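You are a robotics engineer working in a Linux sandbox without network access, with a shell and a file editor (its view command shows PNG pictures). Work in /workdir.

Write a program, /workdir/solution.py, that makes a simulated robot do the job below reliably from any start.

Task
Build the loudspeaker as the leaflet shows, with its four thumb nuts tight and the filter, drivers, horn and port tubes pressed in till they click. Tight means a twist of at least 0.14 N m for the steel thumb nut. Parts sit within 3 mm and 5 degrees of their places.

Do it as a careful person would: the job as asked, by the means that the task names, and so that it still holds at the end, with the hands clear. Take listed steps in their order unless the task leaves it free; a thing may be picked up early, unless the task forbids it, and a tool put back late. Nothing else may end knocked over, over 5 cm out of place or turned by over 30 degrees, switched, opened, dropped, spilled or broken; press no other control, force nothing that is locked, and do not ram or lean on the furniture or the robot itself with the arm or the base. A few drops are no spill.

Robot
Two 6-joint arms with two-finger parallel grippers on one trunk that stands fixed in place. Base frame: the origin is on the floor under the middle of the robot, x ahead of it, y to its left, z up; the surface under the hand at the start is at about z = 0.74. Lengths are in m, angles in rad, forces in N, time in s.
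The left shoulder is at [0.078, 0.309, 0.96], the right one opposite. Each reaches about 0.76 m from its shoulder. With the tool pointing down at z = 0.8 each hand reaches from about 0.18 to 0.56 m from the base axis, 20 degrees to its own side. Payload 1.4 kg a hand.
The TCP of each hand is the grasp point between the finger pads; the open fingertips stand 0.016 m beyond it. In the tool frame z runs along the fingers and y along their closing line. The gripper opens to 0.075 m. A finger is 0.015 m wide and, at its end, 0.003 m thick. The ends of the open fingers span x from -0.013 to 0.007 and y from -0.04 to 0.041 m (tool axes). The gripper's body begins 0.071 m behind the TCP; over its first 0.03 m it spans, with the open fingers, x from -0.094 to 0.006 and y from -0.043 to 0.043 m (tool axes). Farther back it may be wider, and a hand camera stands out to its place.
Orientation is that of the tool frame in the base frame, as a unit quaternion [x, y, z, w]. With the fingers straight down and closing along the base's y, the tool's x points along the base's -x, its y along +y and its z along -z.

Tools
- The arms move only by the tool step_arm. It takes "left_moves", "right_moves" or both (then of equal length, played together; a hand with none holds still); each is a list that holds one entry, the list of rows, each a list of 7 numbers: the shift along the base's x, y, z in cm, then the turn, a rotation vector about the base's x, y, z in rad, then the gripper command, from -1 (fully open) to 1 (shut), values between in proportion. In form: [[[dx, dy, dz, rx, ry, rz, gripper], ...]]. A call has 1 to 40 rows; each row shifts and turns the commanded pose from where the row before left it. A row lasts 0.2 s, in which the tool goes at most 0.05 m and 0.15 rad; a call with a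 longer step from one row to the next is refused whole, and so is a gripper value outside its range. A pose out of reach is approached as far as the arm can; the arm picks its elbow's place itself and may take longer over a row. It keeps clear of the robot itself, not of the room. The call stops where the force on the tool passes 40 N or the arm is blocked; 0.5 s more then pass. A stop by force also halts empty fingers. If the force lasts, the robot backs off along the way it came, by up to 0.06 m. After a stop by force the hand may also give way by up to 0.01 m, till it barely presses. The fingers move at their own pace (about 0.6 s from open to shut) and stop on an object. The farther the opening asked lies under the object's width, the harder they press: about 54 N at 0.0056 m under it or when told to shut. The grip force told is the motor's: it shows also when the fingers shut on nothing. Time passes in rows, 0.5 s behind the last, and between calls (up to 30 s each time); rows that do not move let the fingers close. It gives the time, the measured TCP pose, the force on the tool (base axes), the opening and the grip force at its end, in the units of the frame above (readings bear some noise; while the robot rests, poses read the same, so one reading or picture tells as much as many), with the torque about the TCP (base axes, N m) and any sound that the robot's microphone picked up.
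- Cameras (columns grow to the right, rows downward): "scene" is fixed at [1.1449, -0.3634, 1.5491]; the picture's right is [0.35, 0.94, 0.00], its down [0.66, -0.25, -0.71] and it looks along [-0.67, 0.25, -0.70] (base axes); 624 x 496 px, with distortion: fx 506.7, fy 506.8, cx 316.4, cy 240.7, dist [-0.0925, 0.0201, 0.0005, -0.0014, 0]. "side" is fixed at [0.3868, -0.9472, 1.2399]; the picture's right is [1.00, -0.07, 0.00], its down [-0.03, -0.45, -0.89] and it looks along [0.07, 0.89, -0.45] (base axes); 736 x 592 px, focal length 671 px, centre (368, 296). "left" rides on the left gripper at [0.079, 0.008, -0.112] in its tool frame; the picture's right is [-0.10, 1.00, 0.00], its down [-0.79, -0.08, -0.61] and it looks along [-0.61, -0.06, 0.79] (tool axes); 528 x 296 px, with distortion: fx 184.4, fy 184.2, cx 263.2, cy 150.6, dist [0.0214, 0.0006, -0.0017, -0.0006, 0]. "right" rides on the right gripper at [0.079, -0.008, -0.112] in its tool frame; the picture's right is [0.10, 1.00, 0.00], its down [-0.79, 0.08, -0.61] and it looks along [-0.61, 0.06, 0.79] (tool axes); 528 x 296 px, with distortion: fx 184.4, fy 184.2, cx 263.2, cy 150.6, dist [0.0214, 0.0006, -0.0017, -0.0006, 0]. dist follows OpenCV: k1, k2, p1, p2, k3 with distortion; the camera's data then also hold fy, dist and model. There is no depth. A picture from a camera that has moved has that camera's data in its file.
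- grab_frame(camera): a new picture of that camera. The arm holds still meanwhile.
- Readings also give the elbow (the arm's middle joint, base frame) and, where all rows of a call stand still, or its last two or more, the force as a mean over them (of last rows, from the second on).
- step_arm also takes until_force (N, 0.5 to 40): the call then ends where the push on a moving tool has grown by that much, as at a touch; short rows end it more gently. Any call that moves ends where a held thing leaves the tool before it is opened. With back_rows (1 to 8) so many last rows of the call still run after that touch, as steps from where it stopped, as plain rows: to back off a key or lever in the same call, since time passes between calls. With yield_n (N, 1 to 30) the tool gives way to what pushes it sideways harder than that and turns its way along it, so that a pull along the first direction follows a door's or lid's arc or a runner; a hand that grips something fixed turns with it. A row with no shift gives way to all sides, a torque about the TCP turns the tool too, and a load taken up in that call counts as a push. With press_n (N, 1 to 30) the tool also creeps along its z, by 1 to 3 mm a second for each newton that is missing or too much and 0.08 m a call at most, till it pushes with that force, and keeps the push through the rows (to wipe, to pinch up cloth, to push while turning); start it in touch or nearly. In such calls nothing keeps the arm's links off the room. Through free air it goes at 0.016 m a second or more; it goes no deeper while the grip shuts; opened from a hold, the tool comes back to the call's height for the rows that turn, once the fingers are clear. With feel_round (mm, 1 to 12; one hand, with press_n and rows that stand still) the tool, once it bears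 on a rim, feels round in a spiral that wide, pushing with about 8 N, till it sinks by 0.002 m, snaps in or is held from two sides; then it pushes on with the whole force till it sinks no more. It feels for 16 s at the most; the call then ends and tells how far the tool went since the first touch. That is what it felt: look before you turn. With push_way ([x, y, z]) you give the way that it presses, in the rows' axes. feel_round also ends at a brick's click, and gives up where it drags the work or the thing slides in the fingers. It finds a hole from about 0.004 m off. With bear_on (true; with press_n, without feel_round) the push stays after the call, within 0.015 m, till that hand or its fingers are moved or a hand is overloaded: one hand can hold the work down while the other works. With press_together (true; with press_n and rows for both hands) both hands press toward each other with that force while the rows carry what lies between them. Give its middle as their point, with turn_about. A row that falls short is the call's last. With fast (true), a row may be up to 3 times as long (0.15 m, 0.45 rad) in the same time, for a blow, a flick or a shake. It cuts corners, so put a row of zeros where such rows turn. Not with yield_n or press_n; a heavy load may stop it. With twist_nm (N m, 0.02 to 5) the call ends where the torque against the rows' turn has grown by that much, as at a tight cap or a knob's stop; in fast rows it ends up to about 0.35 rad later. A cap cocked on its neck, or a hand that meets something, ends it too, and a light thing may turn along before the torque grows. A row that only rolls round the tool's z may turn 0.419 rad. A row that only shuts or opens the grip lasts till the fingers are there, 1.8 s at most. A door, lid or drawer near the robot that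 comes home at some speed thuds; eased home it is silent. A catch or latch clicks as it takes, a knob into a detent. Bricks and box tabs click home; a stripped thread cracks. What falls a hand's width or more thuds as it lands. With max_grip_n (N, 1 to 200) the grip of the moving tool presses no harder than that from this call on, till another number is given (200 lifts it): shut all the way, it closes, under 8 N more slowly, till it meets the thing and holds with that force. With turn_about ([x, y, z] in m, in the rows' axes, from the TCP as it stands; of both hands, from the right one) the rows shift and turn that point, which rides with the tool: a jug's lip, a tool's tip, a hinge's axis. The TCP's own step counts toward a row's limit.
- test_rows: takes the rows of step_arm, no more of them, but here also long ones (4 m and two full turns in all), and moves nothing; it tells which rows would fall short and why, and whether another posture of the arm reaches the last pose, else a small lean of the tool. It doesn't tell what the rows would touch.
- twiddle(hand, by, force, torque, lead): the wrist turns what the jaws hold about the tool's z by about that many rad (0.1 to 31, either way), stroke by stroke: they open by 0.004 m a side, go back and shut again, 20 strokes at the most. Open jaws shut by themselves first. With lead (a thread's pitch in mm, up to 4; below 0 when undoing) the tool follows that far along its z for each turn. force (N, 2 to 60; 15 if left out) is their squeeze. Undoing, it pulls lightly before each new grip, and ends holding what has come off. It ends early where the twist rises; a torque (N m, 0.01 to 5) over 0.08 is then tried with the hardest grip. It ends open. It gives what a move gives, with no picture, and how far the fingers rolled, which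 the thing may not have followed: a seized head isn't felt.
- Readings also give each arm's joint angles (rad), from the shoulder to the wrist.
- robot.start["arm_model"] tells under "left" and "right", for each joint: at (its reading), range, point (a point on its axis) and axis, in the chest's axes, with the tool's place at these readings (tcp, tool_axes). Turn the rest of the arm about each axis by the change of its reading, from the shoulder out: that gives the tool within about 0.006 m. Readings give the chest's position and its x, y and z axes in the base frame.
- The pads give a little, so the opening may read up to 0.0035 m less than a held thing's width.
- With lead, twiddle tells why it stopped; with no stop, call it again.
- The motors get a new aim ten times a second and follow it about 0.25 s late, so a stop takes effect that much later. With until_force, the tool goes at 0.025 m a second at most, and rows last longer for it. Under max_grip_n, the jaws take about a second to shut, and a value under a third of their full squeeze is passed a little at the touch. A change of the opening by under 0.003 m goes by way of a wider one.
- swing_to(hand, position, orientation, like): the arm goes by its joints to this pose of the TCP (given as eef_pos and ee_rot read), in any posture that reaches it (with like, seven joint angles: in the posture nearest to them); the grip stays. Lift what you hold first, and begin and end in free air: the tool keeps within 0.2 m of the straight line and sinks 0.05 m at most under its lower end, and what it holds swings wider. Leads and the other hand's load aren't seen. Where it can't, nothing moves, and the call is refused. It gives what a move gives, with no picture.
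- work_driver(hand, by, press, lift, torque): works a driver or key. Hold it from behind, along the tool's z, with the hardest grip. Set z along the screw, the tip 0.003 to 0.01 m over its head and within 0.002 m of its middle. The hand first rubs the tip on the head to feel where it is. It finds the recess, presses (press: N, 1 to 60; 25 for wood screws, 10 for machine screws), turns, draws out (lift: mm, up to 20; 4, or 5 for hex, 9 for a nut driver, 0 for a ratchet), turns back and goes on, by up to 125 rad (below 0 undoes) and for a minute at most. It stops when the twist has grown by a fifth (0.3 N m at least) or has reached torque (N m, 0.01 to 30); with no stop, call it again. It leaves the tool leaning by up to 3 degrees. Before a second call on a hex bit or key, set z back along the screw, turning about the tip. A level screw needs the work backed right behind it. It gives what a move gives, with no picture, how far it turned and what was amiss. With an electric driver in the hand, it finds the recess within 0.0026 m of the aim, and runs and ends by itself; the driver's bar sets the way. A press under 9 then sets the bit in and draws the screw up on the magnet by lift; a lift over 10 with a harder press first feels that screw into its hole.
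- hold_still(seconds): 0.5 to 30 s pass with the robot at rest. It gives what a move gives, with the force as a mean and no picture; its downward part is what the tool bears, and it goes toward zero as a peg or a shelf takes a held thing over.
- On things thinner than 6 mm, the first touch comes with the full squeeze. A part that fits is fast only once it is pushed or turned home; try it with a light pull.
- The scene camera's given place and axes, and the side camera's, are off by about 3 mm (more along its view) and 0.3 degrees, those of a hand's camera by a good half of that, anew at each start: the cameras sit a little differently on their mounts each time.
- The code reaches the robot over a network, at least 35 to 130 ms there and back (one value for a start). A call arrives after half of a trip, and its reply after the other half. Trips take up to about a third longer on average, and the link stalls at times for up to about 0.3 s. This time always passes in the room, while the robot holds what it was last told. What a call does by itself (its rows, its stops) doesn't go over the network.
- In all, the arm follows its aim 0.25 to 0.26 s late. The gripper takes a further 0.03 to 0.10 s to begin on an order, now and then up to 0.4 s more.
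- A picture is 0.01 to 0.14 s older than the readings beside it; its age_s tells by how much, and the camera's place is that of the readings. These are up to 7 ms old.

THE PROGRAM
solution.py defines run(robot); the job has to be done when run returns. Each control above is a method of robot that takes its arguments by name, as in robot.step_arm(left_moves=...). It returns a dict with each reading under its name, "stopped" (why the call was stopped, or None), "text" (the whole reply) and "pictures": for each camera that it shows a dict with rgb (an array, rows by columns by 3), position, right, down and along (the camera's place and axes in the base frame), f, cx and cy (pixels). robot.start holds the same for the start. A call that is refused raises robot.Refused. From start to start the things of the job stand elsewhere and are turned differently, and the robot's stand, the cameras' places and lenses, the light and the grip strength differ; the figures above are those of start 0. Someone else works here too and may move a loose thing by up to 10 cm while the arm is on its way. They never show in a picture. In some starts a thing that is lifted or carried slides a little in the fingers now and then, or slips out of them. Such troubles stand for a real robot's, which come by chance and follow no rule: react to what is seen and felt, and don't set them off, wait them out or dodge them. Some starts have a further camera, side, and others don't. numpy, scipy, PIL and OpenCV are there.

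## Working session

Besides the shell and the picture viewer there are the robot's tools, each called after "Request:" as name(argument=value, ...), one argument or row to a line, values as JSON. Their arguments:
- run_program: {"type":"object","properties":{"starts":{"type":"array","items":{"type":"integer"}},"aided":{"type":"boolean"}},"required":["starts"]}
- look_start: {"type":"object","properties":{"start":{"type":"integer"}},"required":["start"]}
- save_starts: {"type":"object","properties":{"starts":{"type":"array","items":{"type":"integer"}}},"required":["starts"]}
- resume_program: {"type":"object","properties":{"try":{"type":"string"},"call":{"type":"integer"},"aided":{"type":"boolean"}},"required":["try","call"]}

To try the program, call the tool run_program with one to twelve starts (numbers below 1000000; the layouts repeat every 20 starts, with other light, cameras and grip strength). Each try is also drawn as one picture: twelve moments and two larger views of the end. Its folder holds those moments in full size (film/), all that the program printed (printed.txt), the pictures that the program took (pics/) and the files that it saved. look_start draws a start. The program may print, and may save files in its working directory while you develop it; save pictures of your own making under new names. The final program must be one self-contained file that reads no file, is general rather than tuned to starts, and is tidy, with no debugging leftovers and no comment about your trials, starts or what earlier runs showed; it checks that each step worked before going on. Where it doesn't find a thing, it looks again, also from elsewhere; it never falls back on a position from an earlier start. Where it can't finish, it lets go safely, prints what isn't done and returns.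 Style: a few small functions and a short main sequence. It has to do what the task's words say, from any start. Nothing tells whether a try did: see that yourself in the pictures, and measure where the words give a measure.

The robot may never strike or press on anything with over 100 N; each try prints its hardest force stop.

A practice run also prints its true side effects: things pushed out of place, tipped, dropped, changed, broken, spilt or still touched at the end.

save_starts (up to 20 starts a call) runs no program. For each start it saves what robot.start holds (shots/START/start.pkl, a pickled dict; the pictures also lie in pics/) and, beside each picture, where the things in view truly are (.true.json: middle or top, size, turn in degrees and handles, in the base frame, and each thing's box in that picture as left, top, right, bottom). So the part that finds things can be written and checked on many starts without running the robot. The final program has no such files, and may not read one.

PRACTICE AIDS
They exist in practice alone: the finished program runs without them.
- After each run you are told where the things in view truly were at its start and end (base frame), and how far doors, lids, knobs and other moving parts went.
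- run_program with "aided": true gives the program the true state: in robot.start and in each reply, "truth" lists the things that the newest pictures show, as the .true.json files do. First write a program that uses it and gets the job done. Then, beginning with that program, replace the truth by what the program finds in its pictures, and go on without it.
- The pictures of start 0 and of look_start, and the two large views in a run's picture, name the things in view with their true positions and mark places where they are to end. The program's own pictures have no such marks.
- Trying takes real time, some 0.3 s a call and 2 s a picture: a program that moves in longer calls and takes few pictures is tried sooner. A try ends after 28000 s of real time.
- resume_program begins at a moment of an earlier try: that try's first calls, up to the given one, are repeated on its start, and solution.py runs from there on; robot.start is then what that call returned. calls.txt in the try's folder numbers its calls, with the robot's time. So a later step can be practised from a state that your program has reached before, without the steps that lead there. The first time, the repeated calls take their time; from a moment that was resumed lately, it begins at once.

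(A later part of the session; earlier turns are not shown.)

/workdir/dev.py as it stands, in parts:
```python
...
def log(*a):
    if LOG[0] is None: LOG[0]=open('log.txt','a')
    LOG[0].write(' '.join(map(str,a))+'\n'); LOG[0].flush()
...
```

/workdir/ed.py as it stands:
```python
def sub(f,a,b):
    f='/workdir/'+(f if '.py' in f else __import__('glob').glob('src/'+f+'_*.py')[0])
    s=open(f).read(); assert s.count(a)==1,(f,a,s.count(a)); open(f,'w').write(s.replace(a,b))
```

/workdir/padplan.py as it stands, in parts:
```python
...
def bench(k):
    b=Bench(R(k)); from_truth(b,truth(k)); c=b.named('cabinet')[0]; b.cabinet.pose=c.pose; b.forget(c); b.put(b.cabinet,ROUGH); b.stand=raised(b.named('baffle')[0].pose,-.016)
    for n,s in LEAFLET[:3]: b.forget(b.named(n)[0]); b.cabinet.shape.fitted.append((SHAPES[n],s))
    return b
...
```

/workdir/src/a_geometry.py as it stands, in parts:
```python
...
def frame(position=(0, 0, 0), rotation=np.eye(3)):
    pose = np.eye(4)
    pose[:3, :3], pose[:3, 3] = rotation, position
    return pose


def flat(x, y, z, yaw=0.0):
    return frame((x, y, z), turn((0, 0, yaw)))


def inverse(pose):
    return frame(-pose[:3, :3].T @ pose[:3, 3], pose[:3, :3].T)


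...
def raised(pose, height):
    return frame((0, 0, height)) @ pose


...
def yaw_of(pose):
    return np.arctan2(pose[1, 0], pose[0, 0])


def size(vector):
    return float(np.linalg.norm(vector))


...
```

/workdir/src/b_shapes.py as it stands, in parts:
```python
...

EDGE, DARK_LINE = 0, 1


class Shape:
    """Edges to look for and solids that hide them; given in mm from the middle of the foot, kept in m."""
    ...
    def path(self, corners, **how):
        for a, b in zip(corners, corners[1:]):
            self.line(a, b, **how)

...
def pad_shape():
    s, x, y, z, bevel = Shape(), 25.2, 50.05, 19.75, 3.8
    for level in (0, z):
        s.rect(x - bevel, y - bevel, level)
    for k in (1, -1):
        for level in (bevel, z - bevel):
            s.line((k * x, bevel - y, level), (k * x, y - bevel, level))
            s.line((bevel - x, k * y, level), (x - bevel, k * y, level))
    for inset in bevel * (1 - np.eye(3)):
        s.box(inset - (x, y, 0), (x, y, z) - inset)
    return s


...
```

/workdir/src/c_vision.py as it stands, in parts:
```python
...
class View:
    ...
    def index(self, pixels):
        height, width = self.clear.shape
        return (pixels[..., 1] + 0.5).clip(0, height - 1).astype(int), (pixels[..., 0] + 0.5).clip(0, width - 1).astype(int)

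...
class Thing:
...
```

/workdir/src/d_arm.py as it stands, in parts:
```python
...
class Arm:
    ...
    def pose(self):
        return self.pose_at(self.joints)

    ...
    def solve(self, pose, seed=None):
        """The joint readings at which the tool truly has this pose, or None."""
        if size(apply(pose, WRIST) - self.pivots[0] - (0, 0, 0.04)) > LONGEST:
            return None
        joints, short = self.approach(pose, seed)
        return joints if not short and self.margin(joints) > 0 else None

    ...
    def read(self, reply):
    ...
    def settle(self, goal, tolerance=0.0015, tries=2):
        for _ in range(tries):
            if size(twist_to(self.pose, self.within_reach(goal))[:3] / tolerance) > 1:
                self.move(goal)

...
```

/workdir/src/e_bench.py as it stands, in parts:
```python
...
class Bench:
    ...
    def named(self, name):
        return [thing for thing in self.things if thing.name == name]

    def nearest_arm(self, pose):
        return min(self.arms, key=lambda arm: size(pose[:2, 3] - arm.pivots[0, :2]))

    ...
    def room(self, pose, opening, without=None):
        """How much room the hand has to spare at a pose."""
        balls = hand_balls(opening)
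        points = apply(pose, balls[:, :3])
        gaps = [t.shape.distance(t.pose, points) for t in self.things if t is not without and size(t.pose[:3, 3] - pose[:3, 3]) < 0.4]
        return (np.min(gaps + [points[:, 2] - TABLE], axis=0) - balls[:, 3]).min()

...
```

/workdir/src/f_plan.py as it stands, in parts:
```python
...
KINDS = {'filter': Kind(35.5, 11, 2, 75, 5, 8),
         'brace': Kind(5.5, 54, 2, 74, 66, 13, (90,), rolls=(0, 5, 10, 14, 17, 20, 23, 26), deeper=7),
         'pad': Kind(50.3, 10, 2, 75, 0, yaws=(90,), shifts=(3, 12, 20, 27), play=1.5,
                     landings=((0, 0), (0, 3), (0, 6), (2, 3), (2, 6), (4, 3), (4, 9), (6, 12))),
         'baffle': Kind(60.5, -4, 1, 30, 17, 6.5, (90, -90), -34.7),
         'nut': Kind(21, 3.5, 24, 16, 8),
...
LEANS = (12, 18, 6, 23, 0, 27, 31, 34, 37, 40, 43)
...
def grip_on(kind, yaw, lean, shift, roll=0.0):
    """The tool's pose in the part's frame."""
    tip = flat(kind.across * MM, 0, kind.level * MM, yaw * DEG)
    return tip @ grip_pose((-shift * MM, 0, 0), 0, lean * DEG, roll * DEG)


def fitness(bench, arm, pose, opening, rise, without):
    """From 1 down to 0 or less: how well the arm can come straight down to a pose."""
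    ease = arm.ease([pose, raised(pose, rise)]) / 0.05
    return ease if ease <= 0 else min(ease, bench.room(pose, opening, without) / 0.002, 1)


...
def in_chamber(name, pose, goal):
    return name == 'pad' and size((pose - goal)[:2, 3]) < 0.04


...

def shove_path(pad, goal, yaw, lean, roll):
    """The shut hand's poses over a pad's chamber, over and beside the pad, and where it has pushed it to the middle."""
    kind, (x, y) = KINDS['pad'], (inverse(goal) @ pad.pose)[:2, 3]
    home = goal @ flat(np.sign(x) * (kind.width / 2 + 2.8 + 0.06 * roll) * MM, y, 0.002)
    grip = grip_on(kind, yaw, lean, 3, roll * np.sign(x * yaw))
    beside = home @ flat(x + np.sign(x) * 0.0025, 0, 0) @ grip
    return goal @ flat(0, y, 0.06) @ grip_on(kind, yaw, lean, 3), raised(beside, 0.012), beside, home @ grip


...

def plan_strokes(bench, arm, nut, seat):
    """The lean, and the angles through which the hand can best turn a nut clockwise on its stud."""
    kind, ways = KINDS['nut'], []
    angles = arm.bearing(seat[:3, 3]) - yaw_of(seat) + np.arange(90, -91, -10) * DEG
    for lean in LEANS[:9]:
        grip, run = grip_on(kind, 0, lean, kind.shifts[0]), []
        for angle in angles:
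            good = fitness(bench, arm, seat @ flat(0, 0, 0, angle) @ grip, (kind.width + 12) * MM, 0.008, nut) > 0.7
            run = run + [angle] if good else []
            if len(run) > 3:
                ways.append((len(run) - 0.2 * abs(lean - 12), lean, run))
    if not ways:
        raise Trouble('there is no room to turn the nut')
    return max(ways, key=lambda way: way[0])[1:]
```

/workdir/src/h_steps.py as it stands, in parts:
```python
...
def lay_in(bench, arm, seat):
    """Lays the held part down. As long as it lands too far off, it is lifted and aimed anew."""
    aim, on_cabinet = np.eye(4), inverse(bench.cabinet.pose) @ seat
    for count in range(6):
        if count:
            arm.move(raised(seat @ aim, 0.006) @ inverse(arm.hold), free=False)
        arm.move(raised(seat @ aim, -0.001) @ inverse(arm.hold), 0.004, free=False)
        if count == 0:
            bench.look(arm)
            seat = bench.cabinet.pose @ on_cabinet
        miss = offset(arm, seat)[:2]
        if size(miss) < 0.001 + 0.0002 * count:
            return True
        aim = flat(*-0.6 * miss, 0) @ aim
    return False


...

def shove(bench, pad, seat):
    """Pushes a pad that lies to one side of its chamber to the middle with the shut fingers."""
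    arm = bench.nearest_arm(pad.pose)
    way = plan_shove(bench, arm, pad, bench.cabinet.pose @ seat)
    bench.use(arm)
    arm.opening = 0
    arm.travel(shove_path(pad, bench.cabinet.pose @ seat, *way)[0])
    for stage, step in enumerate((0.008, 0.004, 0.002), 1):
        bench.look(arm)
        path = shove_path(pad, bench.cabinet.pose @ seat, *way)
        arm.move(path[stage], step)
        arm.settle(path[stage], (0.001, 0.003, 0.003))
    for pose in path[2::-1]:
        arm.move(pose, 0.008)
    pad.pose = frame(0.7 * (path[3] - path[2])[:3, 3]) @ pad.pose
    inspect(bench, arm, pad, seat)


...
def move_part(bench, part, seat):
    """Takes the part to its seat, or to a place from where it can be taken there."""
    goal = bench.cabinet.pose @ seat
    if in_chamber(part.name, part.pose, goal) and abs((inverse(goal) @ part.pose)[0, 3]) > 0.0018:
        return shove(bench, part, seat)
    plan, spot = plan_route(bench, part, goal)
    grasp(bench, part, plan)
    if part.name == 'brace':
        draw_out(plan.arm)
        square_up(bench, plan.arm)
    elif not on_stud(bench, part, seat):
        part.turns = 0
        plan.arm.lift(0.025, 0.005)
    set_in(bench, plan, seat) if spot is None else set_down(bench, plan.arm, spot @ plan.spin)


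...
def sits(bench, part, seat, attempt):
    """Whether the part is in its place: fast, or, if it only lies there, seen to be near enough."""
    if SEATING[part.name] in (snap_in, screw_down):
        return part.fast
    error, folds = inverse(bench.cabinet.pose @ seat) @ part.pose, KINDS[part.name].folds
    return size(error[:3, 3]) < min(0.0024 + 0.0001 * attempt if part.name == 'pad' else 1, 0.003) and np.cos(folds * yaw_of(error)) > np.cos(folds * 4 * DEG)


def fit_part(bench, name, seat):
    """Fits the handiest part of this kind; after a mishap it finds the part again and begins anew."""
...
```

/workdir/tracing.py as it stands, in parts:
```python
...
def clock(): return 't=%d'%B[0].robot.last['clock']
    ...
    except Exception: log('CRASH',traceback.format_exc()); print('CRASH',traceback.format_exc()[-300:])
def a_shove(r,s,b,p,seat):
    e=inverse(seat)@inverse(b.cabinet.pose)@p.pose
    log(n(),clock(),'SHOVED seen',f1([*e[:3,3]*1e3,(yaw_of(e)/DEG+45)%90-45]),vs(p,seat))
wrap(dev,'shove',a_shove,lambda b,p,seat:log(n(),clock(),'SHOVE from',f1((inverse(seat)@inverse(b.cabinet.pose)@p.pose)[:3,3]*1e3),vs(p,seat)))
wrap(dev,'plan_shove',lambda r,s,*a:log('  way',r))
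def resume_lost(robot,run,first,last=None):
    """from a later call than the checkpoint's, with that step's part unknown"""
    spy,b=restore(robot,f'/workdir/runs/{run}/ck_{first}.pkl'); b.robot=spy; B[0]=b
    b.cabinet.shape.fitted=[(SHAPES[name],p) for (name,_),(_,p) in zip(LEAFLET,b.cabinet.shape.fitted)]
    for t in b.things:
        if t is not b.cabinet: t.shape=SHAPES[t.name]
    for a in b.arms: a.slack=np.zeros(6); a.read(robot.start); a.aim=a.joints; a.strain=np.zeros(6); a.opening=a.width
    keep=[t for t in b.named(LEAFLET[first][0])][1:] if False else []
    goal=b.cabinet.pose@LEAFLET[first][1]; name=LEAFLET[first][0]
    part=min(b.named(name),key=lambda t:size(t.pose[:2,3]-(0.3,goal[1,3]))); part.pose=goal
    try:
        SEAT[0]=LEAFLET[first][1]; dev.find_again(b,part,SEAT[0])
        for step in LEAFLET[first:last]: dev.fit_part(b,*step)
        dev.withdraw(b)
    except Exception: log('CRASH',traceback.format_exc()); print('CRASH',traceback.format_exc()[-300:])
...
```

```bash
cd /workdir; cat > t2.py <<'E'
from padplan import *
kind=KINDS['pad']
for k in range(20):
    b=bench(k); seat=LEAFLET[3][1]; goal=b.cabinet.pose@seat; pad=b.named('pad')[0]; a=b.left; out=[]
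    for lean in (27,31,34,37,40,43,46,49):
        row=[]
        for shift in (3,12,20,27):
            tool=goal@flat(0,0,0,np.pi)@grip_on(kind,90,lean,shift)
            far=max([d for d in range(-30,40,2) if a.solve(frame((d*MM,0,0))@tool) is not None],default=-99)
            row.append((min(b.room(tool,53.3*MM,pad)*1e3,9),far,shift))
        ok=[r for r in row if r[0]>.7]
        r=max(ok,key=lambda r:r[1]) if ok else max(row)
        out.append('%d:%.1f/%d/s%d'%(lean,*r))
    print(k,(b.cabinet.pose[:2,3]*1e3).round(),round(yaw_of(b.cabinet.pose)/DEG),' '.join(out),flush=True)
E
python3 t2.py; python3 padplan.py 19 0 15 4 10 7
```

```text
0 [557. -80.] -4 27:3.0/-16/s27 31:2.3/-12/s20 34:0.9/-8/s20 37:1.9/-6/s12 40:1.3/-4/s3 43:-6.9/0/s3 46:-14.9/4/s3 49:-19.6/6/s3
1 [545. -83.] 0 27:3.0/10/s27 31:2.3/14/s20 34:0.9/20/s20 37:1.9/22/s12 40:0.4/26/s12 43:-7.7/34/s27 46:-15.8/38/s27 49:-24.0/38/s27
2 [543. -75.] -4 27:3.6/-2/s20 31:2.3/2/s20 34:2.0/6/s12 37:1.9/10/s12 40:0.4/12/s12 43:-7.7/18/s27 46:-15.8/20/s27 49:-24.0/24/s27
3 [544. -78.] -3 27:3.0/0/s27 31:2.3/4/s20 34:0.9/10/s20 37:1.9/12/s12 40:0.4/16/s12 43:-7.7/22/s27 46:-15.8/24/s27 49:-24.0/28/s27
4 [559. -70.] 5 27:3.0/18/s27 31:2.3/22/s20 34:0.9/28/s20 37:1.9/32/s12 40:0.4/38/s12 43:-7.7/38/s27 46:-15.8/38/s27 49:-24.0/38/s27
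5 [543. -70.] -3 27:3.0/4/s27 31:2.3/8/s20 34:2.1/12/s12 37:1.9/16/s12 40:0.4/18/s12 43:-7.7/24/s27 46:-15.8/26/s27 49:-23.0/30/s27
6 [553. -68.] -1 27:3.0/2/s27 31:2.3/6/s20 34:0.9/12/s20 37:1.9/14/s12 40:0.4/18/s12 43:-7.7/24/s27 46:-15.8/28/s27 49:-24.0/30/s27
7 [541. -73.] 0 27:3.0/16/s27 31:2.3/22/s20 34:0.9/26/s20 37:1.9/28/s12 40:0.4/34/s12 43:-7.7/38/s27 46:-15.8/38/s27 49:-24.0/38/s27
8 [542. -73.] 0 27:3.0/16/s27 31:2.3/20/s20 34:0.9/26/s20 37:1.9/28/s12 40:0.4/32/s12 43:-7.7/38/s27 46:-15.8/38/s27 49:-24.0/38/s27
9 [550. -80.] 0 27:3.0/6/s27 31:2.3/10/s20 34:0.9/16/s20 37:1.9/18/s12 40:0.4/22/s12 43:-7.7/30/s27 46:-15.8/34/s27 49:-24.0/38/s27
10 [562. -83.] 8 27:3.0/20/s27 31:2.3/26/s20 34:0.9/34/s20 37:1.9/38/s12 40:1.4/38/s3 43:-6.1/38/s3 46:-12.8/38/s27 49:-14.5/38/s27
11 [554. -75.] -5 27:3.0/-16/s27 31:2.3/-12/s20 34:0.9/-8/s20 37:1.9/-6/s12 40:0.7/-4/s3 43:-7.4/0/s3 46:-15.5/2/s3 49:-20.3/6/s27
12 [547. -82.] 3 27:3.0/18/s27 31:2.3/24/s20 34:0.9/30/s20 37:1.9/32/s12 40:0.4/38/s12 43:-7.7/38/s27 46:-15.8/38/s27 49:-24.0/38/s27
13 [536. -74.] -2 27:3.0/14/s27 31:2.3/18/s20 34:0.9/22/s20 37:1.9/26/s12 40:0.4/30/s12 43:-7.7/36/s27 46:-15.8/38/s27 49:-24.0/38/s27
14 [546. -76.] -5 27:3.0/-8/s27 31:2.3/-4/s20 34:0.9/0/s20 37:1.9/2/s12 40:0.4/6/s12 43:-7.7/10/s27 46:-15.8/12/s27 49:-24.0/14/s27
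15 [556. -77.] 7 27:3.0/24/s27 31:2.3/32/s20 34:0.9/38/s20 37:1.9/38/s3 40:0.4/38/s12 43:-7.7/38/s27 46:-15.8/38/s27 49:-24.0/38/s27
16 [550. -82.] 1 27:3.0/8/s27 31:2.3/14/s20 34:0.9/18/s20 37:1.9/22/s12 40:0.4/26/s12 43:-7.7/34/s27 46:-15.8/38/s27 49:-24.0/38/s27
17 [553. -76.] -2 27:3.0/-4/s27 31:2.3/0/s20 34:0.9/4/s20 37:1.9/8/s12 40:0.4/12/s12 43:-7.7/18/s27 46:-15.8/20/s27 49:-24.0/24/s27
18 [559. -83.] -7 27:3.0/-30/s27 31:2.3/-28/s20 34:0.9/-24/s20 37:1.9/-22/s12 40:1.4/-18/s12 43:0.9/-16/s3 46:-2.5/-14/s3 49:-4.2/-12/s3
19 [563. -69.] -5 27:3.0/-22/s27 31:2.3/-20/s12 34:2.0/-16/s12 37:1.9/-14/s3 40:1.4/-10/s12 43:-5.4/-6/s20 46:-8.9/-4/s27 49:-9.6/-2/s27
19 [563. -69.] -5 r w0.15 lean43 sh20 tilt0 z6 elbow0.69 room [(1.5), (0.5), (-1.5)] | r w0.83 lean18 sh3 tilt0 z0 elbow0.97 room [(5.1), (3.9), (2.2)]
0 [557. -80.] -4 r w0.37 lean43 sh20 tilt0 z6 elbow0.82 room [(1.5), (0.5), (-1.5)] | r w0.84 lean12 sh3 tilt0 z0 elbow0.95 room [(5.9), (4.9), (3.5)]
15 [556. -77.] 7 l w0.83 lean31 sh3 tilt0 z0 elbow0.95 room [(2.0), (0.9), (-0.5)] | r w0.38 lean23 sh3 tilt2 z4 elbow0.83 room [(3.0), (2.0), (0.7)]
4 [559. -70.] 5 l w0.82 lean34 sh3 tilt0 z0 elbow0.94 room [(1.8), (0.5), (-1.5)] | r w0.44 lean27 sh3 tilt2 z4 elbow0.87 room [(2.5), (1.2), (-0.7)]
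10 [562. -83.] 8 l w0.84 lean31 sh3 tilt0 z0 elbow0.89 room [(2.0), (0.9), (-0.5)] | r w0.27 lean18 sh3 tilt4 z5 elbow0.85 room [(2.2), (1.7), (0.0)]
7 [541. -73.] 0 r w0.59 lean40 sh20 tilt0 z3 elbow0.87 room [(1.8), (0.5), (-1.5)] | r w0.84 lean12 sh3 tilt0 z0 elbow1.02 room [(5.9), (4.9), (3.5)]
```

```bash
cd /workdir; for d in runs/028_* runs/030_* runs/023_*; do echo "$d $(( ${d##*start} % 20 )): $(grep -E 'TAKE pad|SET pad' $d/log.txt | grep -B1 SET | grep -v '^--' | sed -E 's/#[0-9]+ t=[0-9]+ //; s/TAKE pad //; s/ \[[0-9. -]+\]$//; s/SET pad seen \[[^]]*\]//; s/worth //' | tr '\n' ' ')"; done
```

```text
runs/028_start100 0: right 0.35 lean 43 drop 6  T[-1.5 1.2 0.0 1.0 0.0]  right 0.84 lean 12 drop 0  T[-0.7 0.7 0.0 0.0 0.0]  
runs/028_start84 4: left 0.83 lean 31 drop 0  T[0.3 0.4 0.0 0.0 0.0]  right 0.27 lean 18 drop 5  T[0.7 -0.5 0.0 0.0 0.0]  
runs/028_start90 10: left 0.75 lean 31 drop 0  T[0.5 -2.1 0.0 0.0 0.0]  right 0.19 lean 18 drop 5  T[2.5 1.6 0.0 0.0 0.0]  
runs/028_start91 11: right 0.58 lean 40 drop 3  T[0.7 0.5 0.0 0.0 0.0]  right 0.84 lean 12 drop 0  T[1.3 -0.3 0.0 0.0 0.0]  
runs/028_start95 15: left 0.83 lean 31 drop 0  T[1.1 1.7 0.0 -1.0 0.0]  right 0.30 lean 18 drop 5  T[-2.1 -1.5 0.0 -1.0 0.0]  
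runs/028_start97 17: left 0.66 lean 37 drop 0  T[1.3 0.1 0.0 0.0 0.0]  right 0.84 lean 12 drop 0  T[-0.3 0.9 0.0 0.0 0.0]  
runs/028_start98 18: right 0.41 lean 43 drop 6  T[0.2 -1.2 0.0 0.0 0.0]  right 0.84 lean 12 drop 0  T[1.1 -1.7 0.0 0.0 0.0]  
runs/028_start99 19: left 0.13 lean 18 drop 4  T[1.3 0.1 0.0 -1.0 0.0]  right 0.84 lean 12 drop 0  T[-1.3 -1.1 0.0 0.0 0.0]  
runs/030_start24 4: 
runs/030_start35 15: left 0.83 lean 31 drop 0  T[0.0 0.8 0.0 1.0 0.0]  
runs/030_start39 19: left 0.36 lean 40 drop 0  T[-1.1 -1.7 0.0 1.0 0.0]  right 0.84 lean 12 drop 0  T[0.3 -0.4 0.0 -1.0 0.0]  
runs/030_start84 4: left 0.83 lean 31 drop 0  T[0.3 0.4 0.0 0.0 0.0]  right 0.31 lean 31 drop 4  T[-0.3 -0.4 0.0 0.0 0.0]  
runs/030_start90 10: left 0.79 lean 34 drop 0  T[0.7 -0.1 0.0 1.0 0.0]  right 0.21 lean 18 drop 5  T[2.2 -0.3 0.0 0.0 0.0]  
runs/030_start95 15: left 0.83 lean 31 drop 0  T[1.1 1.7 0.0 0.0 0.0]  right 0.30 lean 18 drop 5  T[-1.0 -0.7 0.0 0.0 0.0]  
runs/030_start98 18: right 0.41 lean 43 drop 6  T[-1.0 0.7 0.0 0.0 0.0]  right 0.84 lean 12 drop 0  T[1.0 -0.7 0.0 0.0 0.0]  
runs/030_start99 19: left 0.39 lean 40 drop 0  T[-2.2 -0.8 0.0 1.0 0.0]  
runs/023_start23 3: 
runs/023_start24 4: right 0.58 lean 6 drop 2  T[-0.4 -2.4 0.0 -1.0 0.0]  
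runs/023_start30 10: left 0.77 lean 31 drop 0  T[0.5 -2.1 0.0 -1.0 0.0]  
runs/023_start31 11: right 0.62 lean 37 drop 0  T[-3.8 6.2 0.0 1.0 0.0]  
runs/023_start33 13: left 0.82 lean 31 drop 0  T[-0.7 1.0 0.0 0.0 0.0]  
runs/023_start35 15: 
runs/023_start38 18: 
runs/023_start39 19: 
```

```bash
cd /workdir; cat > t.py <<'E'
from ed import sub
s=open('src/f_plan.py').read()
a=s.index('def shove_path('); b=s.index('def plan_strokes(')
s=s[:a]+'''def shove_path(pad, seat, axis, yaw, lean, roll):
    """The shut hand's poses over a pad, over and beside one of its sides, and where it has pushed it home along that axis."""
    goal = seat @ flat(0, 0, 0, axis * np.pi / 2)
    kind, (x, y) = KINDS['pad'], (inverse(goal) @ pad.pose)[:2, 3]
    home = goal @ flat(np.sign(x) * (PAD_HALF[axis] + 2.8 + 0.06 * roll) * MM, y, 0.002)
    grip = grip_on(kind, yaw, lean, 3, roll * np.sign(x * yaw))
    beside = home @ flat(x + np.sign(x) * 0.0025, 0, 0) @ grip
    return goal @ flat(0, y, 0.06) @ grip_on(kind, yaw, lean, 3), raised(beside, 0.012), beside, home @ grip


def plan_shove(bench, pad, seat):
    """The axis, yaw, lean and roll with which the shut hand can best push a pad toward its seat, or None."""
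    def worth(way):
        _, _, beside, home = shove_path(pad, seat, *way)
        return min(fitness(bench, arm, beside, 0, 0.01, pad), fitness(bench, arm, home, 0, 0, pad)) - 0.005 * way[2] - 0.015 * way[3]

    arm, misses = bench.nearest_arm(seat), abs(inverse(seat) @ pad.pose)[:2, 3]
    ways = (max(product([axis], (90, -90), LEANS, range(0, 25, 2)), key=worth) for axis in np.argsort(-misses) if misses[axis] > 0.0014)
    return next((way for way in ways if worth(way) > -2), None)   # a wall that is just grazed only guides the hand


'''+s[b:]
open('src/f_plan.py','w').write(s)
sub('b','''    s, x, y, z, bevel = Shape(), 25.2, 50.05, 19.75, 3.8
''','''    s, (x, y), z, bevel = Shape(), PAD_HALF, 19.75, 3.8
''')
sub('b','''EDGE, DARK_LINE = 0, 1
''','''EDGE, DARK_LINE = 0, 1
PAD_HALF = 25.2, 50.05
''')
sub('h','''def shove(bench, pad, seat):
    """Pushes a pad that lies to one side of its chamber to the middle with the shut fingers."""
    arm = bench.nearest_arm(pad.pose)
    way = plan_shove(bench, arm, pad, bench.cabinet.pose @ seat)
''','''def shove(bench, pad, seat, way):
    """Pushes a pad that lies a little off its seat home with the shut fingers."""
    arm = bench.nearest_arm(bench.cabinet.pose @ seat)
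''')
sub('h','''        arm.settle(path[stage], (0.001, 0.003, 0.003))
''','''        arm.settle(path[stage], (0.001, 0.003, 0.003) if way[0] == 0 else (0.003, 0.001, 0.003))
''')
sub('h','''    if in_chamber(part.name, part.pose, goal) and abs((inverse(goal) @ part.pose)[0, 3]) > 0.0018:
        return shove(bench, part, seat)
''','''    way = in_chamber(part.name, part.pose, goal) and plan_shove(bench, part, goal)
    if way:
        return shove(bench, part, seat, way)
''')
sub('h','size(miss) < 0.001 + 0.0002 * count:','size(miss) < 0.001 + 0.0001 * count ** 2:')
sub('h','''    error, folds = inverse(bench.cabinet.pose @ seat) @ part.pose, KINDS[part.name].folds
    return size(error[:3, 3]) < min(0.0024 + 0.0001 * attempt if part.name == 'pad' else 1, 0.003) and np.cos(folds * yaw_of(error)) > np.cos(folds * 4 * DEG)
''','''    error, folds = inverse(bench.cabinet.pose @ seat) @ part.pose, KINDS[part.name].folds
    limit = 1.8 + 0.17 * attempt if part.name == 'pad' else 3
    return size(error[:3, 3]) < limit * MM and np.cos(folds * yaw_of(error)) > np.cos(folds * 4 * DEG)
''')
s=open('tracing.py').read()
s=s.replace("def a_shove(r,s,b,p,seat):","def a_shove(r,s,b,p,seat,way):").replace("lambda b,p,seat:log(n(),clock(),'SHOVE from'","lambda b,p,seat,way:log(n(),clock(),'SHOVE from'")
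open('tracing.py','w').write(s)
E
python3 t.py; cat > t2.py <<'E'
from padplan import *
for k in (19,18,15,10,7):
    b=bench(k)
    for n,seat in LEAFLET[3:5]:
        goal=b.cabinet.pose@seat; pad=b.named('pad')[0]; out=[]
        for x,y in ((-3,0),(3,0),(0,-12),(0,-6),(0,-3),(0,3),(0,6),(0,12)):
            pad.pose=goal@flat(x*MM,y*MM,0); t=time.time()
            w=plan_shove(b,pad,goal); out.append('%d,%d:%s'%(x,y,w and list(map(int,w[1:]))))
        print(k,seat[1,3],*out,'%.1f'%(time.time()-t),flush=True)
E
python3 t2.py
cat > solution.py <<'E'
import sys; sys.path.insert(0,'/workdir')
import tracing
from tracing import *
def run(robot):
    _w=dev.withdraw
    def more(b):
        for dx,dy in ((0,5),(0,-1),(-4,-1),(1,-5),(0,0)):
            shape,p=b.cabinet.shape.fitted.pop(); pad=Thing('pad',b.cabinet.pose@p); b.put(pad,STANDING)
            seat=LEAFLET[4][1]@flat(dx*MM,dy*MM,0); LEAFLET.append(('pad',seat)); log('GOAL',dx,dy)
            dev.fit_part(b,'pad',seat)
        _w(b)
    dev.withdraw=more
    tracing.resume_lost(robot,'030_start35',4,5)
E
```

```text
19 0.106 -3,0:[-90, 34, 2] 3,0:[-90, 27, 18] 0,-12:[-90, 23, 16] 0,-6:[-90, 27, 14] 0,-3:[-90, 31, 12] 0,3:[-90, 23, 0] 0,6:[-90, 23, 2] 0,12:[-90, 27, 16] 1.4
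19 -0.106 -3,0:[90, 6, 2] 3,0:[90, 18, 6] 0,-12:[-90, 23, 8] 0,-6:[-90, 23, 2] 0,-3:[-90, 23, 0] 0,3:[-90, 18, 8] 0,6:[-90, 12, 10] 0,12:[-90, 12, 16] 1.9
18 0.106 -3,0:[-90, 34, 0] 3,0:[-90, 27, 20] 0,-12:[-90, 27, 18] 0,-6:[-90, 31, 14] 0,-3:[-90, 31, 12] 0,3:[-90, 23, 0] 0,6:[-90, 23, 2] 0,12:[-90, 27, 8] 1.4
18 -0.106 -3,0:[90, 0, 2] 3,0:[90, 18, 4] 0,-12:[-90, 23, 8] 0,-6:[-90, 23, 2] 0,-3:[-90, 23, 0] 0,3:[-90, 12, 6] 0,6:[-90, 12, 10] 0,12:[-90, 12, 16] 2.0
15 0.106 -3,0:[-90, 27, 4] 3,0:[-90, 34, 6] 0,-12:[-90, 23, 16] 0,-6:[-90, 27, 14] 0,-3:[-90, 27, 10] 0,3:[-90, 23, 0] 0,6:[-90, 23, 2] 0,12:[-90, 23, 8] 1.8
15 -0.106 -3,0:[90, 6, 2] 3,0:[-90, 0, 12] 0,-12:[-90, 23, 8] 0,-6:[-90, 23, 2] 0,-3:[-90, 23, 0] 0,3:[-90, 18, 8] 0,6:[-90, 18, 12] 0,12:[-90, 12, 16] 1.8
10 0.106 -3,0:[-90, 27, 4] 3,0:[-90, 34, 6] 0,-12:[-90, 23, 16] 0,-6:[-90, 27, 14] 0,-3:[-90, 27, 12] 0,3:[-90, 23, 0] 0,6:[-90, 23, 2] 0,12:[-90, 23, 8] 1.7
10 -0.106 -3,0:[90, 18, 2] 3,0:[-90, 0, 14] 0,-12:[-90, 23, 8] 0,-6:[-90, 23, 2] 0,-3:[-90, 23, 0] 0,3:[-90, 18, 8] 0,6:[-90, 18, 12] 0,12:[-90, 12, 16] 2.0
7 0.106 -3,0:[-90, 27, 4] 3,0:[-90, 27, 10] 0,-12:[-90, 18, 16] 0,-6:[-90, 23, 14] 0,-3:[-90, 27, 10] 0,3:[-90, 23, 0] 0,6:[-90, 23, 2] 0,12:[-90, 23, 8] 2.6
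7 -0.106 -3,0:[90, 0, 2] 3,0:[90, 0, 8] 0,-12:[-90, 23, 8] 0,-6:[-90, 23, 2] 0,-3:[-90, 23, 0] 0,3:[-90, 12, 6] 0,6:[-90, 12, 10] 0,12:[-90, 12, 16] 3.4
```

Request:
resume_program(
  try="030_start35",
  call=177,
  aided=true,
)

```text
start 35: the program ran to its end; ended at 611 s after 185 calls; force stops 0; side effects: none; picture: runs/033_start35/film.png
truly, at the start (base frame, m): plywood speaker cabinet middle [0.556, -0.077, 0.787], turned -83.0 degrees; plywood brace middle [0.623, -0.405, 0.78], turned -90.0 degrees; felt pad middle [0.563, -0.368, 0.758], turned -90.0 degrees; plywood brace middle [0.67, -0.405, 0.78], turned -90.0 degrees; felt pad middle [0.487, -0.368, 0.758], turned -90.0 degrees; speaker baffle middle [0.383, -0.08, 0.768], turned -90.0 degrees; filter module middle [0.525, -0.469, 0.761], turned -90.0 degrees; steel thumb nut middle [0.419, -0.333, 0.754], turned -90.0 degrees; steel thumb nut middle [0.419, -0.381, 0.754], turned -90.0 degrees; steel thumb nut middle [0.419, -0.429, 0.754], turned -90.0 degrees; steel thumb nut middle [0.419, -0.477, 0.754], turned -90.0 degrees; cone driver middle [0.45, 0.205, 0.77], turned -90.0 degrees; cone driver middle [0.45, 0.295, 0.77], turned -90.0 degrees; cone driver middle [0.545, 0.205, 0.77], turned -90.0 degrees; cone driver middle [0.545, 0.295, 0.77], turned -90.0 degrees; treble horn middle [0.645, 0.25, 0.77], turned -90.0 degrees
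truly, at the end (base frame, m): plywood speaker cabinet middle [0.556, -0.077, 0.787], turned -83.0 degrees; plywood brace middle [0.552, -0.045, 0.784], turned 7.0 degrees; felt pad middle [0.569, -0.183, 0.762], turned 97.0 degrees; plywood brace middle [0.56, -0.108, 0.784], turned 7.0 degrees; felt pad middle [0.543, 0.029, 0.762], turned 98.0 degrees; speaker baffle middle [0.383, -0.08, 0.768], turned -90.0 degrees; filter module middle [0.556, -0.077, 0.765], turned -84.0 degrees; steel thumb nut middle [0.413, -0.331, 0.754], turned -89.0 degrees; steel thumb nut middle [0.414, -0.379, 0.754], turned -89.0 degrees; steel thumb nut middle [0.414, -0.427, 0.754], turned -89.0 degrees; steel thumb nut middle [0.415, -0.475, 0.754], turned -89.0 degrees; cone driver middle [0.45, 0.205, 0.77], turned -90.0 degrees; cone driver middle [0.45, 0.295, 0.77], turned -90.0 degrees; cone driver middle [0.545, 0.205, 0.77], turned -90.0 degrees; cone driver middle [0.545, 0.295, 0.77], turned -90.0 degrees; treble horn middle [0.645, 0.25, 0.77], turned -90.0 degrees
```

```bash
cd /workdir; cat runs/033_start35/log.txt | cut -c1-200 | grep -v " look "
```

```text
  guess 0.84 [579.0 -178.4 752.2]
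#165 t=311 FOUND pad [579.0 -178.4 752.2] was [571.6 -179.4 752.1] true [576.0 -181.0 752.0 0.0]
== checkpoint 4 at call 165 t=311.1
  way (np.int64(0), 90, 6, 14)
#165 t=311 SHOVE from [7.7 0.1 -0.0] T[7.2 0.3 0.0 0.0 0.0]
#181 t=340 SHOVED seen [3.0 0.5 -0.1 0.6] T[2.1 -0.0 0.0 0.0 0.0]
  way (np.int64(0), -90, 0, 12)
#181 t=340 SHOVE from [3.0 0.5 -0.1] T[2.1 -0.0 0.0 0.0 0.0]
#197 t=370 SHOVED seen [0.8 0.1 -0.1 0.4] T[0.1 0.2 0.0 0.0 0.0]
GOAL 0 5
== checkpoint 17 at call 197 t=370.3
  way (np.int64(1), -90, 18, 0)
#197 t=370 SHOVE from [0.8 -4.9 -0.1] T[0.1 -4.8 0.0 0.0 0.0]
#209 t=390 SHOVED seen [1.1 -2.2 -0.1 0.3] T[0.5 -1.8 0.0 0.0 0.0]
  way (np.int64(1), -90, 18, 0)
#209 t=390 SHOVE from [1.1 -2.2 -0.1] T[0.5 -1.8 0.0 0.0 0.0]
#223 t=412 SHOVED seen [1.5 0.7 -0.1 0.5] T[0.8 1.2 0.0 0.0 0.0]
GOAL 0 -1
== checkpoint 18 at call 223 t=412.0
  way (np.int64(1), -90, 18, 12)
#223 t=412 SHOVE from [1.5 6.7 -0.1] T[0.8 7.2 0.0 0.0 0.0]
#239 t=437 SHOVED seen [1.6 -1.8 -0.1 0.9] T[0.7 -1.9 0.0 0.0 0.0]
  way (np.int64(1), -90, 23, 0)
#239 t=437 SHOVE from [1.6 -1.8 -0.1] T[0.7 -1.9 0.0 0.0 0.0]
#254 t=459 SHOVED seen [1.9 -0.4 -0.2 1.0] T[1.0 0.1 0.0 0.0 0.0]
GOAL -4 -1
== checkpoint 19 at call 254 t=459.7
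  way (np.int64(0), -90, 0, 12)
#254 t=459 SHOVE from [5.9 -0.4 -0.2] T[5.0 0.1 0.0 0.0 0.0]
#269 t=488 SHOVED seen [1.1 -1.4 -0.1 0.0] T[0.8 -1.4 0.0 0.0 0.0]
GOAL 1 -5
== checkpoint 20 at call 269 t=488.5
  way (np.int64(0), 90, 12, 2)
#269 t=488 SHOVE from [-3.9 2.6 -0.1] T[-4.2 2.6 0.0 0.0 0.0]
#285 t=510 SHOVED seen [-1.9 2.5 -0.1 0.3] T[-2.3 2.3 0.0 0.0 0.0]
  way (np.int64(1), -90, 18, 2)
#285 t=510 SHOVE from [-1.9 2.5 -0.1] T[-2.3 2.3 0.0 0.0 0.0]
#299 t=532 SHOVED seen [-2.4 0.8 0.1 0.4] T[-2.4 1.4 0.0 0.0 0.0]
  way (np.int64(0), 90, 0, 0)
#299 t=532 SHOVE from [-2.4 0.8 0.1] T[-2.4 1.4 0.0 0.0 0.0]
#313 t=554 SHOVED seen [0.5 0.8 -0.1 0.3] T[-0.4 1.1 0.0 0.0 0.0]
GOAL 0 0
== checkpoint 21 at call 313 t=554.2
  way (np.int64(1), -90, 23, 2)
#313 t=554 SHOVE from [1.5 -4.2 -0.1] T[0.6 -3.9 0.0 0.0 0.0]
#328 t=577 SHOVED seen [2.6 -0.9 -0.1 0.7] T[2.0 -1.0 0.0 0.0 0.0]
  way (np.int64(0), -90, 0, 12)
#328 t=577 SHOVE from [2.6 -0.9 -0.1] T[2.0 -1.0 0.0 0.0 0.0]
#345 t=607 SHOVED seen [0.3 -0.9 -0.0 0.5] T[-0.0 -0.8 0.0 0.0 0.0]
```

```bash
cd /workdir
cat > t.py <<'E'
from ed import sub
sub('f','PAD_HALF[axis] + 2.8 + 0.06 * roll','PAD_HALF[axis] + 2.3 + 0.06 * roll')
sub('f','np.sign(x) * 0.0025, 0, 0','np.sign(x) * 0.003, 0, 0')
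E
python3 t.py; sed -i 's/part=min(b.named(name),key=lambda t:size(t.pose\[:2,3\]-(0.3,goal\[1,3\]))); part.pose=goal/part=min(b.named(name),key=lambda t:size(t.pose[:2,3]-(0.3,goal[1,3]))); part.pose=goal if name=="pad" else part.pose/' tracing.py
cat > solution.py <<'E'
import sys; sys.path.insert(0,'/workdir')
import tracing
def run(robot): tracing.resume_lost(robot,'030_start24',0,1)
E
```

```text
(no output)
```

Request:
resume_program(
  try="030_start24",
  call=35,
  aided=true,
)

```text
start 24: the program ran to its end; ended at 88 s after 23 calls; force stops 0; side effects: none; picture: runs/034_start24/film.png
truly, at the start (base frame, m): plywood speaker cabinet middle [0.559, -0.07, 0.787], turned -85.0 degrees; plywood brace middle [0.623, -0.405, 0.78], turned -90.0 degrees; felt pad middle [0.563, -0.368, 0.758], turned -90.0 degrees; plywood brace middle [0.67, -0.405, 0.78], turned -90.0 degrees; felt pad middle [0.487, -0.368, 0.758], turned -90.0 degrees; speaker baffle middle [0.384, -0.089, 0.768], turned -89.0 degrees; filter module middle [0.525, -0.469, 0.761], turned -90.0 degrees; steel thumb nut middle [0.419, -0.333, 0.754], turned -90.0 degrees; steel thumb nut middle [0.419, -0.381, 0.754], turned -90.0 degrees; steel thumb nut middle [0.419, -0.429, 0.754], turned -90.0 degrees; steel thumb nut middle [0.419, -0.477, 0.754], turned -90.0 degrees; cone driver middle [0.45, 0.205, 0.77], turned -90.0 degrees; cone driver middle [0.45, 0.295, 0.77], turned -90.0 degrees; cone driver middle [0.545, 0.205, 0.77], turned -90.0 degrees; cone driver middle [0.545, 0.295, 0.77], turned -90.0 degrees; treble horn middle [0.645, 0.25, 0.77], turned -90.0 degrees
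truly, at the end (base frame, m): plywood speaker cabinet middle [0.559, -0.07, 0.787], turned -85.0 degrees; plywood brace middle [0.623, -0.405, 0.78], turned -90.0 degrees; felt pad middle [0.563, -0.368, 0.758], turned -90.0 degrees; plywood brace middle [0.67, -0.405, 0.78], turned -90.0 degrees; felt pad middle [0.487, -0.368, 0.758], turned -90.0 degrees; speaker baffle middle [0.384, -0.089, 0.768], turned -89.0 degrees; filter module middle [0.559, -0.07, 0.765], turned -85.0 degrees; steel thumb nut middle [0.419, -0.333, 0.754], turned -90.0 degrees; steel thumb nut middle [0.419, -0.381, 0.754], turned -90.0 degrees; steel thumb nut middle [0.419, -0.429, 0.754], turned -90.0 degrees; steel thumb nut middle [0.419, -0.477, 0.754], turned -90.0 degrees; cone driver middle [0.45, 0.205, 0.77], turned -90.0 degrees; cone driver middle [0.45, 0.295, 0.77], turned -90.0 degrees; cone driver middle [0.545, 0.205, 0.77], turned -90.0 degrees; cone driver middle [0.545, 0.295, 0.77], turned -90.0 degrees; treble horn middle [0.645, 0.25, 0.77], turned -90.0 degrees
```

```bash
cd /workdir; cat runs/034_start24/log.txt | cut -c1-200
```

```text
  #29 look r 0.76/945  [1.3 -0.5 -1.4 0.2 -0.0 0.1] 
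  #31 look r 0.78/463  [0.5 0.2 -0.1 -0.0 -0.2 -0.1] 
  guess 0.79 [507.6 -444.4 748.0]
#31 t=56 FOUND filter [507.6 -444.4 748.0] was [525.9 -469.0 748.0] true [507.0 -445.0 748.0 0.0]
== checkpoint 0 at call 31 t=56.8
#31 t=56 TAKE filter right worth 0.32 lean 23 drop 0 [507.6 -444.4 748.0]
  #33 look r 0.81/792  [-0.2 -0.1 -0.7 -0.0 -0.2 0.1] fil 0.79/76
  #35 look r 0.77/627  [0.1 -0.9 0.0 -0.1 0.1 -0.1] fil 0.72/66
  #36 taken [-0.3 0.2 -0.3] w35.5 F[-1.0 -0.6 0.1] Mz0.01 tilt 0
  #39 look r 0.75/776  [-1.1 1.4 0.0 -0.0 -0.2 -0.0] cab 0.79/547
  #39 held 0.79/52 [0.0 -0.3 -0.2 -0.0 0.7 0.1] vs grasp [0.0 -0.2 0.7]
  #41 look r 0.70/381  [-0.6 -0.0 -0.6 -0.1 -0.0 0.1] cab 0.70/344
  #43 lined [-0.4 0.1 9.1] cab [-0.4 0.1 9.1] T[-1.0 0.1 8.0 0.0 0.0]
    #44 r0.5 f0.5 [0.6 -0.2 4.7] T[0.0 0.0 4.0 0.0 1.0] w35.5 F[-1.3 -0.3 -0.7] Mz0.01
  #45 t=78.8 step_arm {} stopped=None | heard: snap
    #45 r0.7 f4.0 [-0.1 0.9 0.4] T[0.0 0.0 0.0 0.0 1.0] w35.5 F[5.9 3.4 3.6] Mz-0.13
    #46 r0.0 f0.0 [-0.4 2.3 -0.3] T[0.0 0.0 0.0 0.0 0.0] w35.5 F[-8.7 -4.8 -1.4] Mz-0.05
  #46 let go at [-0.4 2.3 -0.3] T[0.0 0.0 0.0 0.0 0.0] w35.5 F[-8.7 -4.8 -1.4] Mz-0.05
  #49 look r 0.74/777  [-0.3 1.0 0.2 -0.0 -0.0 -0.0] 
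#49 t=83 SET filter seen [-0.6 0.5 1.2 0.2] T[0.0 0.0 0.0 0.0 0.0] fast
```

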